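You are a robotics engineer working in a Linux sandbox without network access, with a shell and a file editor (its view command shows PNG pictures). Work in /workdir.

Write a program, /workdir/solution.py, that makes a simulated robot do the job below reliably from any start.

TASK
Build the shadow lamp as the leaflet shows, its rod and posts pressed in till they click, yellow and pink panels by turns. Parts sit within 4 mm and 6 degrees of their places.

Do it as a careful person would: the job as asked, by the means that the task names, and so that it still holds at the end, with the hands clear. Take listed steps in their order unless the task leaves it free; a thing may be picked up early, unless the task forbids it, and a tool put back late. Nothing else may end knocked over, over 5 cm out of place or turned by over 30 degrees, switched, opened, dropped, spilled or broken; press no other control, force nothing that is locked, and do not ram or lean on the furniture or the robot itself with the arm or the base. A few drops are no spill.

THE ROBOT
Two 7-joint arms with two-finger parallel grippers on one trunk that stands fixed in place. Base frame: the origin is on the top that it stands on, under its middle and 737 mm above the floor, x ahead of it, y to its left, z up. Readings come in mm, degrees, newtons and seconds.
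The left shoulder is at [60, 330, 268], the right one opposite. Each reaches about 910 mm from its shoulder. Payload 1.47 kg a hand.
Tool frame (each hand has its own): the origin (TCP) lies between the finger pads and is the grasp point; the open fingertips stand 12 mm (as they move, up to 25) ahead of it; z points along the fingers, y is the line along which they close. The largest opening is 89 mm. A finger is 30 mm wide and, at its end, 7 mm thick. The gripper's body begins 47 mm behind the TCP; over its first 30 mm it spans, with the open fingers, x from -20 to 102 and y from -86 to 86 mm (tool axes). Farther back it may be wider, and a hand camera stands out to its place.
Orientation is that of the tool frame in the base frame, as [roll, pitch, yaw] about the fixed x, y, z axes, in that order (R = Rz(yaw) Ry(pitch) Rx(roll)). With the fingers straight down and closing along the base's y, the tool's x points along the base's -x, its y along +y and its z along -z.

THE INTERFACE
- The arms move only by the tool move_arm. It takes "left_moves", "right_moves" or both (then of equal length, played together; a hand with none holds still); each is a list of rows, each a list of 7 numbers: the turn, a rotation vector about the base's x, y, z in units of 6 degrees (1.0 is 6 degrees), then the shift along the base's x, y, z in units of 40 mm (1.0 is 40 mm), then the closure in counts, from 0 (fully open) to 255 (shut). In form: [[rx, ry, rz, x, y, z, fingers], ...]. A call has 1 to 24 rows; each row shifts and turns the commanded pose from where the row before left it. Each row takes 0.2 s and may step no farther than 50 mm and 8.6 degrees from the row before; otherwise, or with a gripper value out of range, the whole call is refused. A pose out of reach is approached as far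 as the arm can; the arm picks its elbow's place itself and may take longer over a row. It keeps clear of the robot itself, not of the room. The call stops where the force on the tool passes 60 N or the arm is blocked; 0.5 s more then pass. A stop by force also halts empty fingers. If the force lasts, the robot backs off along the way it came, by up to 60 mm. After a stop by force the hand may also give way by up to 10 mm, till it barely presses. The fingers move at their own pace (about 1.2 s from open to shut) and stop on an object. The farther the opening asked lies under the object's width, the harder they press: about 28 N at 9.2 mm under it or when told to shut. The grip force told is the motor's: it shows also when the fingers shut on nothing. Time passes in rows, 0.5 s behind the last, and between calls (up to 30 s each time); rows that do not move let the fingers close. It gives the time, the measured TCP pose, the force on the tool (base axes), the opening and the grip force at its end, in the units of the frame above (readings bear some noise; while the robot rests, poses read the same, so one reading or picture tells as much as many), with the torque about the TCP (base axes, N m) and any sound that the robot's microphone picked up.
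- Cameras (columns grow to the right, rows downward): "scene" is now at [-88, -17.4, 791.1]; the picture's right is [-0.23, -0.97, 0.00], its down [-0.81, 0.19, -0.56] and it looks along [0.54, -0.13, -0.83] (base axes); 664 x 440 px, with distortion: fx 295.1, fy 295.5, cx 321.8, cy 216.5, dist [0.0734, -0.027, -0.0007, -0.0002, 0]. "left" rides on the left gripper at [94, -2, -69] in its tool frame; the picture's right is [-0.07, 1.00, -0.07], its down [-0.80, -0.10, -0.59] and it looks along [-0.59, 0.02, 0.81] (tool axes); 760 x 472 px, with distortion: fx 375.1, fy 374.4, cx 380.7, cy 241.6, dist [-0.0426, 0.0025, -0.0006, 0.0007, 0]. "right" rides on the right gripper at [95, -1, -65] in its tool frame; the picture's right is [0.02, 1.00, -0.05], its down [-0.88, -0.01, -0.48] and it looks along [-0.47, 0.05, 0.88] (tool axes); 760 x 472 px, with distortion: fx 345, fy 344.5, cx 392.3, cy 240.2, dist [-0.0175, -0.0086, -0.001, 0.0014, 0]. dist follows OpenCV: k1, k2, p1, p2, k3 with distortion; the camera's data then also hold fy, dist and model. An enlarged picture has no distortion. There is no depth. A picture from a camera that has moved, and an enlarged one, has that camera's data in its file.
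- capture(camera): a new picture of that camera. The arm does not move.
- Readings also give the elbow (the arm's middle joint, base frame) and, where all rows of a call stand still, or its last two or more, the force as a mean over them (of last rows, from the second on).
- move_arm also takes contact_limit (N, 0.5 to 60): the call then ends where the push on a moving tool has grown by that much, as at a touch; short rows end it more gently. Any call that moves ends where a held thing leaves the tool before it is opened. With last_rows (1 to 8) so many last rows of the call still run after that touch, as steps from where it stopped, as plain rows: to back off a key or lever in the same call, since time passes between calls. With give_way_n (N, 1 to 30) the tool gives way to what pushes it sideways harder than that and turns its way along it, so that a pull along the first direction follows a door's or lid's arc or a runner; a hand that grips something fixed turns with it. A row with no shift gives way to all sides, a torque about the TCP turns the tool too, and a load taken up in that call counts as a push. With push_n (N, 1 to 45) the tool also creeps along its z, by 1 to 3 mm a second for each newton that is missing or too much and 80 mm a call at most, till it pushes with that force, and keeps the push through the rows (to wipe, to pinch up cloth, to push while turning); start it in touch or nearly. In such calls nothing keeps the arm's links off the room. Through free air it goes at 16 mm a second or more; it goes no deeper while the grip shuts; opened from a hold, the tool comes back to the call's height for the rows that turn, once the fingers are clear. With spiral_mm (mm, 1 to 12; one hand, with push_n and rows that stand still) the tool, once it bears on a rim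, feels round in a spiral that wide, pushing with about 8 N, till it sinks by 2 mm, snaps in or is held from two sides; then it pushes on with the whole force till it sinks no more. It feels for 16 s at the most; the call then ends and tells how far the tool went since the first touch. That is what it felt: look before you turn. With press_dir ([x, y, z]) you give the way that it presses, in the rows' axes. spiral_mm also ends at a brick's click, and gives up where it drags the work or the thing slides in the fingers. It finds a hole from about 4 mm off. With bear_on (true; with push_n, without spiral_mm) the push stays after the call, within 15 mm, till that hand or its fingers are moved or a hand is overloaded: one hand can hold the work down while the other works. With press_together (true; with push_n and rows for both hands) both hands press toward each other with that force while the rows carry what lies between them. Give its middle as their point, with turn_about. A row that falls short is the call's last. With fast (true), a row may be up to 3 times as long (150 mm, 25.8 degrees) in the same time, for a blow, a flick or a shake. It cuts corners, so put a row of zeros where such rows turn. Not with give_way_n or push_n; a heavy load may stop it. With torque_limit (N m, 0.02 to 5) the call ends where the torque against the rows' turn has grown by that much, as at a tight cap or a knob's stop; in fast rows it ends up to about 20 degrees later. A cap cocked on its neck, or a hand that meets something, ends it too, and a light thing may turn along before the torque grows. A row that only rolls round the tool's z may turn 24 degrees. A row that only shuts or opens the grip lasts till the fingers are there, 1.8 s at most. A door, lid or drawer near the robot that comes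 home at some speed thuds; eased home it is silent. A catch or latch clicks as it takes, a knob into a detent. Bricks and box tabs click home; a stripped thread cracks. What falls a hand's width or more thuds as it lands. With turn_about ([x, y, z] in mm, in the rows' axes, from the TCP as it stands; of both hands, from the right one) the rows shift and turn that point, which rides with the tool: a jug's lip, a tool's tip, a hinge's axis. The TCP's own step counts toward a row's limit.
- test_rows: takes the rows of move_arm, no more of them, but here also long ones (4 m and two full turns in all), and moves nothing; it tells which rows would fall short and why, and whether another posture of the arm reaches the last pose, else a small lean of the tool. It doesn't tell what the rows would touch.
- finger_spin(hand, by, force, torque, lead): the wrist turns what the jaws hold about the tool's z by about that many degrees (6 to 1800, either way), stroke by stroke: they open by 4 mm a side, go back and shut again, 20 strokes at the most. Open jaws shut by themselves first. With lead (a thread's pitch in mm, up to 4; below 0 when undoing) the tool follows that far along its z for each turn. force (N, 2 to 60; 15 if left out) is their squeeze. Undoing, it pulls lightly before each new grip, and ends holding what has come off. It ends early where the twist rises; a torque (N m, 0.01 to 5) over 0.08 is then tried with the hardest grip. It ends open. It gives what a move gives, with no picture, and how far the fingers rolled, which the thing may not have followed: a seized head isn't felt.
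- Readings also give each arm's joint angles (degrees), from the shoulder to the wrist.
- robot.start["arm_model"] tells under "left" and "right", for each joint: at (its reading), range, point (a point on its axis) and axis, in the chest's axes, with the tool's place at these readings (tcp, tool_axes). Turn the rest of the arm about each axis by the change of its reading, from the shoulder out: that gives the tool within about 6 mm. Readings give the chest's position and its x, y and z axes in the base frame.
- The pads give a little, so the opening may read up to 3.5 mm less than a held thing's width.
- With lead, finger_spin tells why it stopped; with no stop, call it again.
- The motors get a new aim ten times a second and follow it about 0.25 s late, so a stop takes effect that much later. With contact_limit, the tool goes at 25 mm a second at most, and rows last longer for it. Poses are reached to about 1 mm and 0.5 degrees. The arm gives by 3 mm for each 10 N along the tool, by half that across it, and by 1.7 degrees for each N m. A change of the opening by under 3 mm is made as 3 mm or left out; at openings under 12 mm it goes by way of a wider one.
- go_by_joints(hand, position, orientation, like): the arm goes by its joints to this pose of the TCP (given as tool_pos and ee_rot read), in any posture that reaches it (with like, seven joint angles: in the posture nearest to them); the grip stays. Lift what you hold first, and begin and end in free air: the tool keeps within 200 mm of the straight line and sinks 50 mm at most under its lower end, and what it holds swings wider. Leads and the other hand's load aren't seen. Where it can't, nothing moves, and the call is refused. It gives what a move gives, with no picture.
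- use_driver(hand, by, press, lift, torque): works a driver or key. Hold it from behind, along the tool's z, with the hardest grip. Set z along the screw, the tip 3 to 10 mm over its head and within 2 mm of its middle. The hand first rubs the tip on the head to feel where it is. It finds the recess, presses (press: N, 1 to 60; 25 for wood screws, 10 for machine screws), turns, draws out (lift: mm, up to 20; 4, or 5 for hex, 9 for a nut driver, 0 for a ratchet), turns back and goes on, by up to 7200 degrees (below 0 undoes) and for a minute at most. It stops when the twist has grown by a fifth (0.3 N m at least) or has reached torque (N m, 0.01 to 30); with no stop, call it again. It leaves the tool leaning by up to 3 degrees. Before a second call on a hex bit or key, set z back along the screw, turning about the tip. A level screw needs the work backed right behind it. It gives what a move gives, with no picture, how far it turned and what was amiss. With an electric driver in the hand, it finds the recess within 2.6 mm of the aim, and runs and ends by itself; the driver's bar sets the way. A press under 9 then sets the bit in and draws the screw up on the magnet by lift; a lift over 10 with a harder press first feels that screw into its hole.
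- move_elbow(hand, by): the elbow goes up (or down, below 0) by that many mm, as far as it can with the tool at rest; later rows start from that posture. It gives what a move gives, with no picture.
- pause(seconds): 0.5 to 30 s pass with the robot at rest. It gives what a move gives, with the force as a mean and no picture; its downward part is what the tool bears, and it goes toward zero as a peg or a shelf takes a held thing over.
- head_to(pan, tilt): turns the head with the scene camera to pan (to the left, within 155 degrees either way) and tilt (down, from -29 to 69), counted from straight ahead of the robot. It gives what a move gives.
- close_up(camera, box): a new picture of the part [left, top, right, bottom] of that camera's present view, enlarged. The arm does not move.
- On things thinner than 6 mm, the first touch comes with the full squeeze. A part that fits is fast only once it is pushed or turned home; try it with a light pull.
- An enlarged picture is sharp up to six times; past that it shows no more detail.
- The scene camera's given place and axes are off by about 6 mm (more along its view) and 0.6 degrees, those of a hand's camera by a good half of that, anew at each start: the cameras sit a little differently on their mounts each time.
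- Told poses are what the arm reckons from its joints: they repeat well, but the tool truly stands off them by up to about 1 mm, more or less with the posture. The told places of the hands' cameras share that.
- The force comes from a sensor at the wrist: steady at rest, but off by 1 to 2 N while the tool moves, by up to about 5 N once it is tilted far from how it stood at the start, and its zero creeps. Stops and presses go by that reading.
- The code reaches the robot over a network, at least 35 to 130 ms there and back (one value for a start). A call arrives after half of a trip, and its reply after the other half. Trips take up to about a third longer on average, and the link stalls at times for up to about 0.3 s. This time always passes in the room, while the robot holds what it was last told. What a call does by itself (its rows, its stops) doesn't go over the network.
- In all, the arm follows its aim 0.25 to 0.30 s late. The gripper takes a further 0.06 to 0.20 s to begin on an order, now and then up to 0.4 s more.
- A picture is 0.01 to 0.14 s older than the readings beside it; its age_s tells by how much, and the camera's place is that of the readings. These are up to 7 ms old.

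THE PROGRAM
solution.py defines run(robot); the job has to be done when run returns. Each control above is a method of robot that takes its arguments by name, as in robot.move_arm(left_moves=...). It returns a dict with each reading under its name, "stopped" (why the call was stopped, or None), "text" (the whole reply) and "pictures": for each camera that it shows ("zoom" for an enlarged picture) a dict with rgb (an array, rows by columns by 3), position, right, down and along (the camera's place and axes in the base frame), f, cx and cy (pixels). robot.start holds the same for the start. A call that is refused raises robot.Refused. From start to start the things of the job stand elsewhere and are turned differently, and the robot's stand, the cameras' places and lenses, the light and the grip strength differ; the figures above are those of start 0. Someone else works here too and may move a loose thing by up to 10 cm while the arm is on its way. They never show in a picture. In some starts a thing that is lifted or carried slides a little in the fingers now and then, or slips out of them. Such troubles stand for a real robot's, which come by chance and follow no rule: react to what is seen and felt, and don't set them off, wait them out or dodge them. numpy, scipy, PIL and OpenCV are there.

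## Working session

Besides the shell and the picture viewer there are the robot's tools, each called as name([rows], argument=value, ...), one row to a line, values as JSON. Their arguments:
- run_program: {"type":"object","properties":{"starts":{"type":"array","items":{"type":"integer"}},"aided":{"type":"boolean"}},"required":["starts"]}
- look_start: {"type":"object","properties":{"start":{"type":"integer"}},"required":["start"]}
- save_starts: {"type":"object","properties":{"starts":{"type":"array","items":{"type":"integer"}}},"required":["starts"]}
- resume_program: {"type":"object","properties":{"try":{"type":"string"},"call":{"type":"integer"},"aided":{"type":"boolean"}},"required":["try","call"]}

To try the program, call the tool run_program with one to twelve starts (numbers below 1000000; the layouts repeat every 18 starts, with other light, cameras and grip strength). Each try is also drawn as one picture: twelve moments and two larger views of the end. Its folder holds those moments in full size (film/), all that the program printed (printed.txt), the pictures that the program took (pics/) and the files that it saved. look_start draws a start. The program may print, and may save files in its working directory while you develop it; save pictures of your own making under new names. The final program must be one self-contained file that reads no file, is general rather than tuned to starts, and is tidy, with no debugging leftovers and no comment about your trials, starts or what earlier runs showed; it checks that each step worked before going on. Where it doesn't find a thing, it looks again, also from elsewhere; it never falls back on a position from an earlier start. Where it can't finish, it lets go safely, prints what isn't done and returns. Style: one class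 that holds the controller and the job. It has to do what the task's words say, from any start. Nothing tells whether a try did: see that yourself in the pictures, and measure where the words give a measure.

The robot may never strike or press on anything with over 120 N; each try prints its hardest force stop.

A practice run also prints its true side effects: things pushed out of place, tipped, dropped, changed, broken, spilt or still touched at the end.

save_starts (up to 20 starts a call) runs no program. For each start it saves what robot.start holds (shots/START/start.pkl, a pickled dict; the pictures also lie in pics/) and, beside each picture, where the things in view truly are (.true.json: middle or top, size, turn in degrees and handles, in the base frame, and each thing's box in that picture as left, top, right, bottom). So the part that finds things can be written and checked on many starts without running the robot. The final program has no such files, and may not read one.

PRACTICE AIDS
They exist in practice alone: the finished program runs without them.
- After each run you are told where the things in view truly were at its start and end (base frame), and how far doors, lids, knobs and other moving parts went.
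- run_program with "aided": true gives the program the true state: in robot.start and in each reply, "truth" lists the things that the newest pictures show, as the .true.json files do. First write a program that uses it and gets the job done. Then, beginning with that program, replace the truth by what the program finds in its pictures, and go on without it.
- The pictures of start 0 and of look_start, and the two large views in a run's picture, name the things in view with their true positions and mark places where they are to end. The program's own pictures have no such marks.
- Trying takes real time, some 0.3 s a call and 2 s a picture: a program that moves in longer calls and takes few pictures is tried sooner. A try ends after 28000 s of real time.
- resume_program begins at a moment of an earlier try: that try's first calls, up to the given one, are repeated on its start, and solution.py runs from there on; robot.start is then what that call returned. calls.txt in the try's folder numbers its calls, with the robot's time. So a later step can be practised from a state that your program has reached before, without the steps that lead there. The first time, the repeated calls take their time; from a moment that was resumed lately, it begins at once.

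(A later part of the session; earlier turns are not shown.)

View /workdir/tmp/a.png

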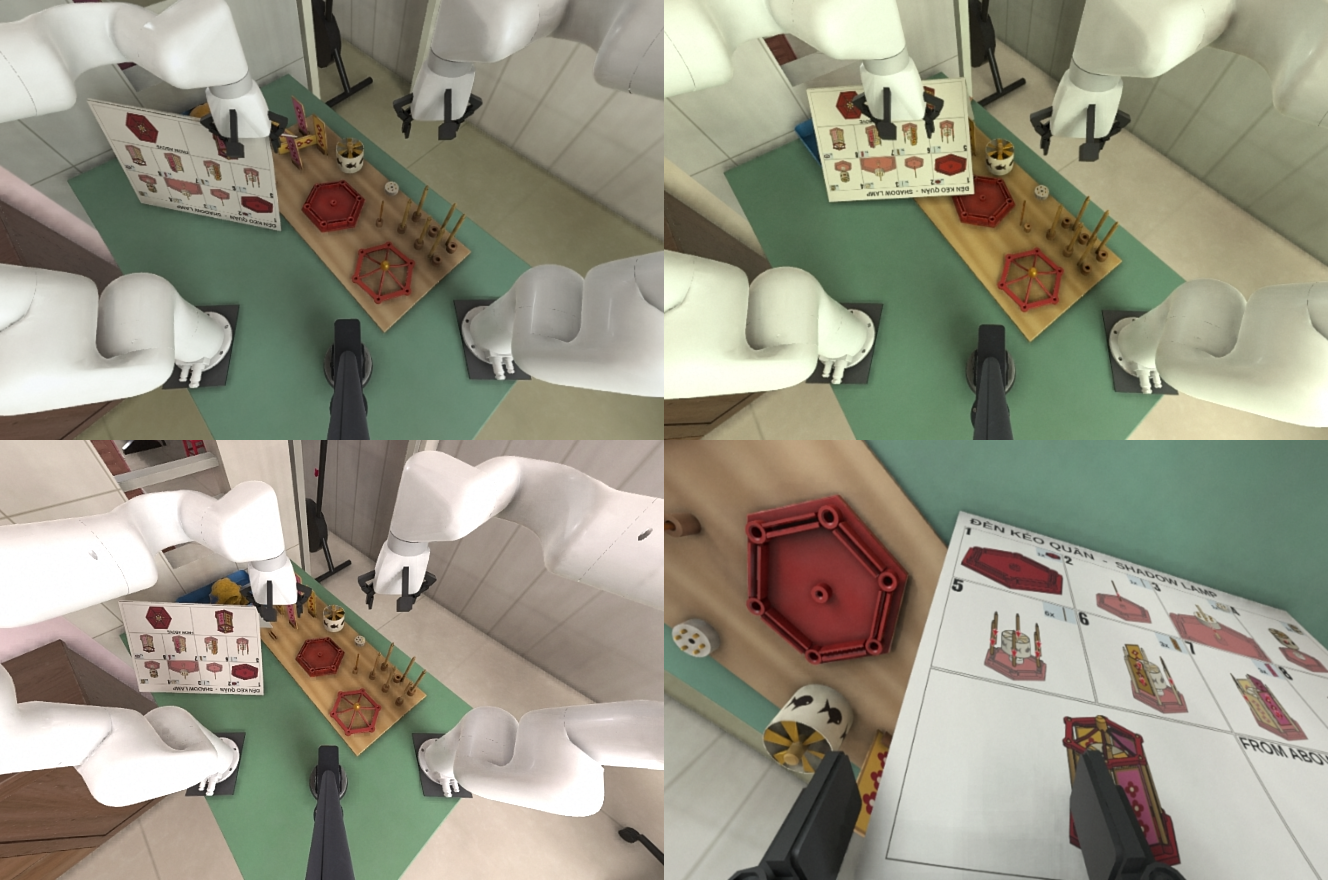

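run_program(starts=[0,7,15,25,27,10,64,31,32,33], aided=true)

```text
start 0: the program ran to its end; ended at 1062 s after 830 calls; force stops 0; side effects: none; picture: runs/025_start0/film.png
truly, at the start (base frame, mm): white light ring middle [448.0, -225.0, 14.0], turned 96.0 degrees; shadow drum middle [547.0, -206.0, 46.0], turned 70.0 degrees; yellow lamp panel middle [672.0, -26.0, 71.0], turned -172.0 degrees; pink lamp panel middle [673.0, 36.0, 71.0], turned 180.0 degrees; yellow lamp panel middle [786.0, -111.0, 71.0], turned -165.0 degrees; pink lamp panel middle [763.0, 39.0, 71.0], turned -175.0 degrees; yellow lamp panel middle [688.0, -115.0, 71.0], turned 1.0 degrees; pink lamp panel middle [776.0, -32.0, 71.0], turned 7.0 degrees; lamp roof middle [238.0, -66.0, 31.0], turned 112.0 degrees; brass pivot rod middle [373.0, -126.0, 63.0], turned 97.0 degrees; bamboo post middle [193.0, -246.0, 81.0], turned 77.0 degrees; bamboo post middle [270.0, -229.0, 81.0], turned 36.0 degrees; bamboo post middle [317.0, -240.0, 81.0], turned 126.0 degrees; bamboo post middle [183.0, -186.0, 81.0], turned 152.0 degrees; bamboo post middle [284.0, -177.0, 81.0], turned 93.0 degrees; bamboo post middle [314.0, -179.0, 81.0], turned -37.0 degrees
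truly, at the end (base frame, mm): white light ring middle [492.0, -55.0, 37.0], turned 104.0 degrees; shadow drum middle [493.0, -55.0, 106.0], turned 85.0 degrees; yellow lamp panel middle [500.0, -118.0, 82.0], turned -174.0 degrees; pink lamp panel middle [486.0, 9.0, 82.0], turned -174.0 degrees; yellow lamp panel middle [544.0, -17.0, 82.0], turned 126.0 degrees; pink lamp panel middle [443.0, -91.0, 82.0], turned 126.0 degrees; yellow lamp panel middle [434.0, -29.0, 82.0], turned 66.0 degrees; pink lamp panel middle [553.0, -81.0, 82.0], turned 66.0 degrees; lamp roof middle [493.0, -55.0, 185.0], turned 126.0 degrees; brass pivot rod middle [493.0, -55.0, 74.0], turned 108.0 degrees; bamboo post middle [420.0, -63.0, 93.0], turned 77.0 degrees; bamboo post middle [523.0, 13.0, 93.0], turned 81.0 degrees; bamboo post middle [449.0, 5.0, 93.0], turned 138.0 degrees; bamboo post middle [463.0, -122.0, 93.0], turned -178.0 degrees; bamboo post middle [536.0, -114.0, 93.0], turned 85.0 degrees; bamboo post middle [566.0, -47.0, 93.0], turned -37.0 degrees
The lamp is built.
built 16 fails 1 real 1315

start 7: the program ran to its end; ended at 837 s after 677 calls; force stops 0; side effects: none; picture: runs/025_start7/film.png
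truly, at the start (base frame, mm): white light ring middle [465.0, -112.0, 22.0], turned -106.0 degrees; shadow drum middle [552.0, -13.0, 55.0], turned -123.0 degrees; yellow lamp panel middle [474.0, 275.0, 81.0], turned -147.0 degrees; pink lamp panel middle [574.0, 185.0, 81.0], turned -144.0 degrees; yellow lamp panel middle [628.0, 150.0, 81.0], turned -134.0 degrees; pink lamp panel middle [557.0, 337.0, 81.0], turned -142.0 degrees; yellow lamp panel middle [695.0, 205.0, 81.0], turned -139.0 degrees; pink lamp panel middle [651.0, 250.0, 81.0], turned -130.0 degrees; lamp roof middle [158.0, -110.0, 39.0], turned 96.0 degrees; brass pivot rod middle [349.0, -61.0, 72.0], turned -42.0 degrees; bamboo post middle [253.0, -261.0, 92.0], turned 135.0 degrees; bamboo post middle [326.0, -184.0, 92.0], turned 52.0 degrees; bamboo post middle [371.0, -167.0, 92.0], turned -172.0 degrees; bamboo post middle [225.0, -231.0, 92.0], turned 80.0 degrees; bamboo post middle [292.0, -151.0, 92.0], turned -114.0 degrees; bamboo post middle [352.0, -109.0, 92.0], turned -38.0 degrees
truly, at the end (base frame, mm): white light ring middle [409.0, 72.0, 45.0], turned -153.0 degrees; shadow drum middle [409.0, 71.0, 117.0], turned -108.0 degrees; yellow lamp panel middle [430.0, 135.0, 93.0], turned 161.0 degrees; pink lamp panel middle [477.0, 86.0, 93.0], turned 102.0 degrees; yellow lamp panel middle [344.0, 58.0, 93.0], turned -78.0 degrees; pink lamp panel middle [390.0, 10.0, 93.0], turned 162.0 degrees; yellow lamp panel middle [454.0, 22.0, 93.0], turned -138.0 degrees; pink lamp panel middle [364.0, 123.0, 93.0], turned -138.0 degrees; lamp roof middle [410.0, 71.0, 199.0], turned 162.0 degrees; bamboo post middle [352.0, 20.0, 104.0], turned 149.0 degrees; bamboo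 post middle [425.0, -4.0, 104.0], turned 75.0 degrees; bamboo post middle [467.0, 122.0, 104.0], turned -157.0 degrees; bamboo post middle [394.0, 147.0, 104.0], turned 139.0 degrees; bamboo post middle [483.0, 47.0, 104.0], turned -99.0 degrees; bamboo post middle [337.0, 96.0, 104.0], turned -23.0 degrees; leaflet middle [221.0, 249.0, 132.0], turned 42.0 degrees
The lamp is built.
built 16 fails 0 real 1167

start 15: the program ran to its end; ended at 884 s after 735 calls; force stops 1, the hardest at 90 N; side effects: none; picture: runs/025_start15/film.png
truly, at the start (base frame, mm): white light ring middle [473.0, -116.0, 19.0], turned -105.0 degrees; shadow drum middle [552.0, -11.0, 51.0], turned -162.0 degrees; yellow lamp panel middle [511.0, 155.0, 76.0], turned -129.0 degrees; pink lamp panel middle [520.0, 298.0, 76.0], turned 56.0 degrees; yellow lamp panel middle [638.0, 153.0, 76.0], turned -119.0 degrees; pink lamp panel middle [458.0, 240.0, 76.0], turned -144.0 degrees; yellow lamp panel middle [585.0, 229.0, 76.0], turned -138.0 degrees; pink lamp panel middle [599.0, 59.0, 76.0], turned -146.0 degrees; lamp roof middle [143.0, -150.0, 36.0], turned -29.0 degrees; brass pivot rod middle [338.0, -94.0, 68.0], turned 170.0 degrees; bamboo post middle [245.0, -314.0, 87.0], turned 166.0 degrees; bamboo post middle [288.0, -234.0, 87.0], turned -97.0 degrees; bamboo post middle [327.0, -214.0, 87.0], turned -102.0 degrees; bamboo post middle [233.0, -245.0, 87.0], turned -7.0 degrees; bamboo post middle [258.0, -187.0, 87.0], turned 88.0 degrees; bamboo post middle [308.0, -161.0, 87.0], turned -13.0 degrees
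truly, at the end (base frame, mm): white light ring middle [381.0, 26.0, 42.0], turned -103.0 degrees; shadow drum middle [381.0, 26.0, 111.0], turned -161.0 degrees; yellow lamp panel middle [340.0, 73.0, 88.0], turned -138.0 degrees; pink lamp panel middle [401.0, 88.0, 88.0], turned -18.0 degrees; yellow lamp panel middle [444.0, 41.0, 88.0], turned -77.0 degrees; pink lamp panel middle [316.0, 12.0, 88.0], turned 102.0 degrees; yellow lamp panel middle [361.0, -33.0, 88.0], turned 162.0 degrees; pink lamp panel middle [425.0, -20.0, 88.0], turned -138.0 degrees; lamp roof middle [381.0, 26.0, 191.0], turned -18.0 degrees; brass pivot rod middle [381.0, 27.0, 80.0], turned -174.0 degrees; bamboo post middle [365.0, 99.0, 98.0], turned -137.0 degrees; bamboo post middle [310.0, 49.0, 98.0], turned -67.0 degrees; bamboo post middle [436.0, 77.0, 98.0], turned -89.0 degrees; bamboo post middle [452.0, 4.0, 98.0], turned 24.0 degrees; bamboo post middle [397.0, -46.0, 98.0], turned 118.0 degrees; bamboo post middle [326.0, -24.0, 98.0], turned -11.0 degrees
The lamp is built.
built 16 fails 0 real 1172

start 25: the program ran to its end; ended at 862 s after 691 calls; force stops 0; side effects: none; picture: runs/025_start25/film.png
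truly, at the start (base frame, mm): white light ring middle [465.0, -112.0, 22.0], turned -106.0 degrees; shadow drum middle [552.0, -13.0, 55.0], turned -123.0 degrees; yellow lamp panel middle [474.0, 275.0, 81.0], turned -147.0 degrees; pink lamp panel middle [574.0, 185.0, 81.0], turned -144.0 degrees; yellow lamp panel middle [628.0, 150.0, 81.0], turned -134.0 degrees; pink lamp panel middle [557.0, 337.0, 81.0], turned -142.0 degrees; yellow lamp panel middle [695.0, 205.0, 81.0], turned -139.0 degrees; pink lamp panel middle [651.0, 250.0, 81.0], turned -130.0 degrees; lamp roof middle [158.0, -110.0, 39.0], turned 96.0 degrees; brass pivot rod middle [349.0, -61.0, 72.0], turned -42.0 degrees; bamboo post middle [253.0, -261.0, 92.0], turned 135.0 degrees; bamboo post middle [326.0, -184.0, 92.0], turned 52.0 degrees; bamboo post middle [371.0, -167.0, 92.0], turned -172.0 degrees; bamboo post middle [225.0, -231.0, 92.0], turned 80.0 degrees; bamboo post middle [292.0, -151.0, 92.0], turned -114.0 degrees; bamboo post middle [352.0, -109.0, 92.0], turned -38.0 degrees
truly, at the end (base frame, mm): white light ring middle [408.0, 73.0, 45.0], turned -152.0 degrees; shadow drum middle [409.0, 72.0, 117.0], turned -109.0 degrees; yellow lamp panel middle [389.0, 9.0, 93.0], turned 162.0 degrees; pink lamp panel middle [344.0, 58.0, 93.0], turned 102.0 degrees; yellow lamp panel middle [474.0, 87.0, 93.0], turned -78.0 degrees; pink lamp panel middle [429.0, 136.0, 93.0], turned 162.0 degrees; yellow lamp panel middle [364.0, 121.0, 93.0], turned -138.0 degrees; pink lamp panel middle [452.0, 25.0, 93.0], turned -138.0 degrees; lamp roof middle [409.0, 72.0, 199.0], turned 162.0 degrees; bamboo post middle [393.0, 147.0, 104.0], turned -165.0 degrees; bamboo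 post middle [482.0, 49.0, 104.0], turned 82.0 degrees; bamboo post middle [466.0, 124.0, 104.0], turned -157.0 degrees; bamboo post middle [425.0, -3.0, 104.0], turned 110.0 degrees; bamboo post middle [352.0, 20.0, 104.0], turned -98.0 degrees; bamboo post middle [336.0, 96.0, 104.0], turned -22.0 degrees; leaflet middle [225.0, 246.0, 132.0], turned 42.0 degrees
The lamp is built.
built 16 fails 0 real 1158

start 27: the program ran to its end; ended at 846 s after 671 calls; force stops 0; side effects: none; picture: runs/025_start27/film.png
truly, at the start (base frame, mm): white light ring middle [440.0, -177.0, 21.0], turned 112.0 degrees; shadow drum middle [547.0, 1.0, 55.0], turned 11.0 degrees; yellow lamp panel middle [475.0, 234.0, 81.0], turned -127.0 degrees; pink lamp panel middle [545.0, 147.0, 81.0], turned -113.0 degrees; yellow lamp panel middle [676.0, 185.0, 81.0], turned 49.0 degrees; pink lamp panel middle [522.0, 340.0, 81.0], turned -141.0 degrees; yellow lamp panel middle [610.0, 137.0, 81.0], turned -135.0 degrees; pink lamp panel middle [598.0, 269.0, 81.0], turned 45.0 degrees; lamp roof middle [196.0, -146.0, 39.0], turned -120.0 degrees; brass pivot rod middle [335.0, -127.0, 72.0], turned -15.0 degrees; bamboo post middle [305.0, -311.0, 92.0], turned -41.0 degrees; bamboo post middle [368.0, -259.0, 92.0], turned -134.0 degrees; bamboo post middle [385.0, -230.0, 92.0], turned 80.0 degrees; bamboo post middle [273.0, -250.0, 92.0], turned 65.0 degrees; bamboo post middle [325.0, -210.0, 92.0], turned -145.0 degrees; bamboo post middle [320.0, -172.0, 92.0], turned 63.0 degrees
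truly, at the end (base frame, mm): white light ring middle [396.0, 32.0, 45.0], turned 140.0 degrees; shadow drum middle [397.0, 32.0, 117.0], turned 9.0 degrees; yellow lamp panel middle [347.0, 77.0, 93.0], turned -131.0 degrees; pink lamp panel middle [447.0, -13.0, 93.0], turned -132.0 degrees; yellow lamp panel middle [383.0, -34.0, 93.0], turned -11.0 degrees; pink lamp panel middle [410.0, 98.0, 93.0], turned 169.0 degrees; yellow lamp panel middle [461.0, 53.0, 93.0], turned 109.0 degrees; pink lamp panel middle [333.0, 10.0, 93.0], turned -71.0 degrees; lamp roof middle [397.0, 32.0, 201.0], turned -71.0 degrees; bamboo post middle [473.0, 17.0, 104.0], turned -14.0 degrees; bamboo post middle [372.0, 106.0, 104.0], turned -105.0 degrees; bamboo post middle [320.0, 47.0, 104.0], turned 109.0 degrees; bamboo post middle [422.0, -42.0, 104.0], turned 93.0 degrees; bamboo post middle [345.0, -26.0, 104.0], turned -132.0 degrees; bamboo post middle [448.0, 90.0, 104.0], turned 91.0 degrees; leaflet middle [219.0, 230.0, 131.0], turned 50.0 degrees
The lamp is built.
built 16 fails 0 real 1109

start 10: the program ran to its end; ended at 527 s after 293 calls; force stops 0; side effects: none; picture: runs/025_start10/film.png
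truly, at the start (base frame, mm): white light ring middle [473.0, -140.0, 18.0], turned 125.0 degrees; shadow drum middle [583.0, -17.0, 50.0], turned -59.0 degrees; yellow lamp panel middle [642.0, 145.0, 34.0], turned 22.0 degrees; pink lamp panel middle [574.0, 150.0, 76.0], turned 39.0 degrees; yellow lamp panel middle [634.0, 72.0, 76.0], turned 39.0 degrees; pink lamp panel middle [596.0, 297.0, 79.0], turned 39.0 degrees; yellow lamp panel middle [723.0, 222.0, 8.0], turned 132.0 degrees; pink lamp panel middle [711.0, 136.0, 76.0], turned 39.0 degrees; lamp roof middle [214.0, -96.0, 35.0], turned 105.0 degrees; brass pivot rod middle [354.0, -95.0, 68.0], turned 39.0 degrees; bamboo post middle [288.0, -273.0, 87.0], turned 116.0 degrees; bamboo post middle [319.0, -258.0, 87.0], turned 161.0 degrees; bamboo post middle [371.0, -200.0, 87.0], turned 39.0 degrees; bamboo post middle [253.0, -220.0, 87.0], turned -164.0 degrees; bamboo post middle [285.0, -195.0, 87.0], turned -51.0 degrees; bamboo post middle [334.0, -155.0, 87.0], turned 96.0 degrees
truly, at the end (base frame, mm): white light ring middle [473.0, -140.0, 18.0], turned 125.0 degrees; shadow drum middle [583.0, -17.0, 50.0], turned -59.0 degrees; yellow lamp panel middle [642.0, 145.0, 34.0], turned 22.0 degrees; pink lamp panel middle [574.0, 150.0, 76.0], turned 39.0 degrees; yellow lamp panel middle [634.0, 72.0, 76.0], turned 39.0 degrees; pink lamp panel middle [596.0, 297.0, 79.0], turned 39.0 degrees; yellow lamp panel middle [723.0, 222.0, 8.0], turned 132.0 degrees; pink lamp panel middle [711.0, 136.0, 76.0], turned 39.0 degrees; lamp roof middle [214.0, -96.0, 35.0], turned 105.0 degrees; brass pivot rod middle [354.0, -95.0, 68.0], turned 39.0 degrees; bamboo post middle [288.0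, -273.0, 87.0], turned 116.0 degrees; bamboo post middle [319.0, -258.0, 87.0], turned 161.0 degrees; bamboo post middle [371.0, -200.0, 87.0], turned 39.0 degrees; bamboo post middle [253.0, -220.0, 87.0], turned -164.0 degrees; bamboo post middle [285.0, -195.0, 87.0], turned -51.0 degrees; bamboo post middle [334.0, -155.0, 87.0], turned 96.0 degrees
Not done: 1 x rod, 1 x ring, 1 x drum, 6 x post, 3 x yellow panel, 3 x pink panel, 1 x roof (there is no place to look from).
built 0 fails 5 real 630

start 64: the program ran to its end; ended at 1074 s after 585 calls; force stops 0; side effects: none; picture: runs/025_start64/film.png
truly, at the start (base frame, mm): white light ring middle [493.0, -122.0, 18.0], turned -95.0 degrees; shadow drum middle [586.0, -20.0, 50.0], turned -60.0 degrees; yellow lamp panel middle [571.0, 350.0, 32.0], turned -41.0 degrees; pink lamp panel middle [580.0, 145.0, 76.0], turned 39.0 degrees; yellow lamp panel middle [641.0, 70.0, 76.0], turned 39.0 degrees; pink lamp panel middle [595.0, 282.0, 76.0], turned 38.0 degrees; yellow lamp panel middle [658.0, 204.0, 76.0], turned 39.0 degrees; pink lamp panel middle [719.0, 128.0, 76.0], turned 39.0 degrees; lamp roof middle [208.0, -89.0, 35.0], turned 39.0 degrees; brass pivot rod middle [357.0, -97.0, 68.0], turned 38.0 degrees; bamboo post middle [275.0, -281.0, 87.0], turned 39.0 degrees; bamboo post middle [321.0, -259.0, 87.0], turned 160.0 degrees; bamboo post middle [373.0, -202.0, 87.0], turned 38.0 degrees; bamboo post middle [238.0, -235.0, 87.0], turned 39.0 degrees; bamboo post middle [287.0, -196.0, 87.0], turned 38.0 degrees; bamboo post middle [337.0, -156.0, 87.0], turned 38.0 degrees
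truly, at the end (base frame, mm): white light ring middle [493.0, -122.0, 18.0], turned -95.0 degrees; shadow drum middle [586.0, -20.0, 50.0], turned -60.0 degrees; yellow lamp panel middle [563.0, 340.0, 30.0], turned -42.0 degrees; pink lamp panel middle [580.0, 145.0, 76.0], turned 39.0 degrees; yellow lamp panel middle [641.0, 70.0, 76.0], turned 39.0 degrees; pink lamp panel middle [595.0, 282.0, 76.0], turned 38.0 degrees; yellow lamp panel middle [658.0, 204.0, 76.0], turned 39.0 degrees; pink lamp panel middle [719.0, 128.0, 76.0], turned 39.0 degrees; lamp roof middle [208.0, -89.0, 35.0], turned 39.0 degrees; brass pivot rod middle [422.0, 32.0, 80.0], turned 55.0 degrees; bamboo post middle [275.0, -281.0, 87.0], turned 39.0 degrees; bamboo post middle [321.0, -259.0, 87.0], turned 160.0 degrees; bamboo post middle [373.0, -202.0, 87.0], turned 38.0 degrees; bamboo post middle [238.0, -235.0, 87.0], turned 39.0 degrees; bamboo post middle [287.0, -196.0, 87.0], turned 38.0 degrees; bamboo post middle [337.0, -156.0, 87.0], turned 38.0 degrees
Not done: 1 x ring, 1 x drum, 6 x post, 3 x yellow panel, 3 x pink panel, 1 x roof (no hand can get at it).
built 1 fails 9 real 1207

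start 31: the program ran to its end; ended at 868 s after 712 calls; force stops 0; side effects: none; picture: runs/025_start31/film.png
truly, at the start (base frame, mm): white light ring middle [768.0, -309.0, 18.0], turned -73.0 degrees; shadow drum middle [583.0, -268.0, 49.0], turned 62.0 degrees; yellow lamp panel middle [781.0, -265.0, 74.0], turned 175.0 degrees; pink lamp panel middle [718.0, -232.0, 74.0], turned 167.0 degrees; yellow lamp panel middle [708.0, -137.0, 74.0], turned 169.0 degrees; pink lamp panel middle [797.0, -137.0, 74.0], turned 164.0 degrees; yellow lamp panel middle [771.0, -39.0, 74.0], turned -161.0 degrees; pink lamp panel middle [695.0, -39.0, 74.0], turned 177.0 degrees; lamp roof middle [263.0, -103.0, 35.0], turned 47.0 degrees; brass pivot rod middle [391.0, -199.0, 66.0], turned 48.0 degrees; bamboo post middle [229.0, -265.0, 84.0], turned 43.0 degrees; bamboo post middle [286.0, -288.0, 84.0], turned -103.0 degrees; bamboo post middle [348.0, -273.0, 84.0], turned -6.0 degrees; bamboo post middle [215.0, -205.0, 84.0], turned -179.0 degrees; bamboo post middle [246.0, -244.0, 84.0], turned 87.0 degrees; bamboo post middle [344.0, -231.0, 84.0], turned -81.0 degrees
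truly, at the end (base frame, mm): white light ring middle [508.0, -139.0, 41.0], turned 47.0 degrees; shadow drum middle [508.0, -138.0, 108.0], turned 78.0 degrees; yellow lamp panel middle [562.0, -171.0, 85.0], turned -120.0 degrees; pink lamp panel middle [507.0, -202.0, 85.0], turned 180.0 degrees; yellow lamp panel middle [509.0, -76.0, 85.0], turned 180.0 degrees; pink lamp panel middle [564.0, -107.0, 85.0], turned 120.0 degrees; yellow lamp panel middle [453.0, -170.0, 85.0], turned 120.0 degrees; pink lamp panel middle [454.0, -107.0, 85.0], turned -120.0 degrees; lamp roof middle [508.0, -139.0, 186.0], turned -1.0 degrees; brass pivot rod middle [507.0, -139.0, 78.0], turned 49.0 degrees; bamboo post middle [471.0, -202.0, 96.0], turned 73.0 degrees; bamboo post middle [543.0, -202.0, 96.0], turned -89.0 degrees; bamboo post middle [471.0, -76.0, 96.0], turned 9.0 degrees; bamboo post middle [435.0, -138.0, 96.0], turned -165.0 degrees; bamboo post middle [580.0, -139.0, 96.0], turned 57.0 degrees; bamboo post middle [544.0, -76.0, 96.0], turned -77.0 degrees
The lamp is built.
built 16 fails 0 real 1203

start 32: the program ran to its end; ended at 836 s after 698 calls; force stops 0; side effects: none; picture: runs/025_start32/film.png
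truly, at the start (base frame, mm): white light ring middle [439.0, -166.0, 19.0], turned -114.0 degrees; shadow drum middle [556.0, 14.0, 53.0], turned 20.0 degrees; yellow lamp panel middle [440.0, 256.0, 79.0], turned -117.0 degrees; pink lamp panel middle [505.0, 191.0, 79.0], turned -133.0 degrees; yellow lamp panel middle [640.0, 186.0, 79.0], turned -111.0 degrees; pink lamp panel middle [511.0, 329.0, 79.0], turned -128.0 degrees; yellow lamp panel middle [567.0, 259.0, 79.0], turned -113.0 degrees; pink lamp panel middle [589.0, 116.0, 79.0], turned -140.0 degrees; lamp roof middle [182.0, -187.0, 37.0], turned -94.0 degrees; brass pivot rod middle [328.0, -122.0, 71.0], turned -96.0 degrees; bamboo post middle [287.0, -337.0, 90.0], turned 127.0 degrees; bamboo post middle [361.0, -263.0, 90.0], turned 130.0 degrees; bamboo post middle [382.0, -249.0, 90.0], turned 162.0 degrees; bamboo post middle [256.0, -281.0, 90.0], turned -86.0 degrees; bamboo post middle [295.0, -210.0, 90.0], turned -125.0 degrees; bamboo post middle [359.0, -166.0, 90.0], turned -37.0 degrees
truly, at the end (base frame, mm): white light ring middle [389.0, 25.0, 43.0], turned -98.0 degrees; shadow drum middle [390.0, 24.0, 116.0], turned 18.0 degrees; yellow lamp panel middle [440.0, -18.0, 91.0], turned -130.0 degrees; pink lamp panel middle [338.0, 68.0, 91.0], turned -130.0 degrees; yellow lamp panel middle [326.0, 1.0, 91.0], turned 110.0 degrees; pink lamp panel middle [378.0, -44.0, 91.0], turned 170.0 degrees; yellow lamp panel middle [402.0, 91.0, 91.0], turned 170.0 degrees; pink lamp panel middle [453.0, 47.0, 91.0], turned 110.0 degrees; lamp roof middle [390.0, 24.0, 199.0], turned -70.0 degrees; brass pivot rod middle [390.0, 24.0, 83.0], turned -65.0 degrees; bamboo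 post middle [466.0, 11.0, 102.0], turned 156.0 degrees; bamboo post middle [313.0, 38.0, 102.0], turned 172.0 degrees; bamboo post middle [363.0, 98.0, 102.0], turned -152.0 degrees; bamboo post middle [440.0, 84.0, 102.0], turned -50.0 degrees; bamboo post middle [340.0, -35.0, 102.0], turned -110.0 degrees; bamboo post middle [416.0, -49.0, 102.0], turned -23.0 degrees
The lamp is built.
built 16 fails 0 real 1093

start 33: the program ran to its end; ended at 915 s after 717 calls; force stops 0; side effects: none; picture: runs/025_start33/film.png
truly, at the start (base frame, mm): white light ring middle [473.0, -116.0, 19.0], turned -105.0 degrees; shadow drum middle [552.0, -11.0, 51.0], turned -162.0 degrees; yellow lamp panel middle [511.0, 155.0, 76.0], turned -129.0 degrees; pink lamp panel middle [520.0, 298.0, 76.0], turned 56.0 degrees; yellow lamp panel middle [638.0, 153.0, 76.0], turned -119.0 degrees; pink lamp panel middle [458.0, 240.0, 76.0], turned -144.0 degrees; yellow lamp panel middle [585.0, 229.0, 76.0], turned -138.0 degrees; pink lamp panel middle [599.0, 59.0, 76.0], turned -146.0 degrees; lamp roof middle [143.0, -150.0, 36.0], turned -29.0 degrees; brass pivot rod middle [338.0, -94.0, 68.0], turned 170.0 degrees; bamboo post middle [245.0, -314.0, 87.0], turned 166.0 degrees; bamboo post middle [288.0, -234.0, 87.0], turned -97.0 degrees; bamboo post middle [327.0, -214.0, 87.0], turned -102.0 degrees; bamboo post middle [233.0, -245.0, 87.0], turned -7.0 degrees; bamboo post middle [258.0, -187.0, 87.0], turned 88.0 degrees; bamboo post middle [308.0, -161.0, 87.0], turned -13.0 degrees
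truly, at the end (base frame, mm): white light ring middle [380.0, 28.0, 42.0], turned -102.0 degrees; shadow drum middle [380.0, 28.0, 111.0], turned -147.0 degrees; yellow lamp panel middle [337.0, 75.0, 88.0], turned -138.0 degrees; pink lamp panel middle [424.0, -19.0, 88.0], turned 42.0 degrees; yellow lamp panel middle [443.0, 41.0, 88.0], turned -77.0 degrees; pink lamp panel middle [317.0, 14.0, 88.0], turned 102.0 degrees; yellow lamp panel middle [361.0, -31.0, 88.0], turned 162.0 degrees; pink lamp panel middle [399.0, 90.0, 88.0], turned 162.0 degrees; lamp roof middle [380.0, 28.0, 191.0], turned -17.0 degrees; brass pivot rod middle [380.0, 28.0, 80.0], turned -174.0 degrees; bamboo post middle [364.0, 101.0, 98.0], turned -144.0 degrees; bamboo post middle [309.0, 51.0, 98.0], turned -69.0 degrees; bamboo post middle [435.0, 78.0, 98.0], turned -87.0 degrees; bamboo post middle [325.0, -22.0, 98.0], turned -22.0 degrees; bamboo post middle [396.0, -44.0, 98.0], turned 104.0 degrees; bamboo post middle [451.0, 6.0, 98.0], turned 18.0 degrees
The lamp is built.
built 16 fails 0 real 1187
```

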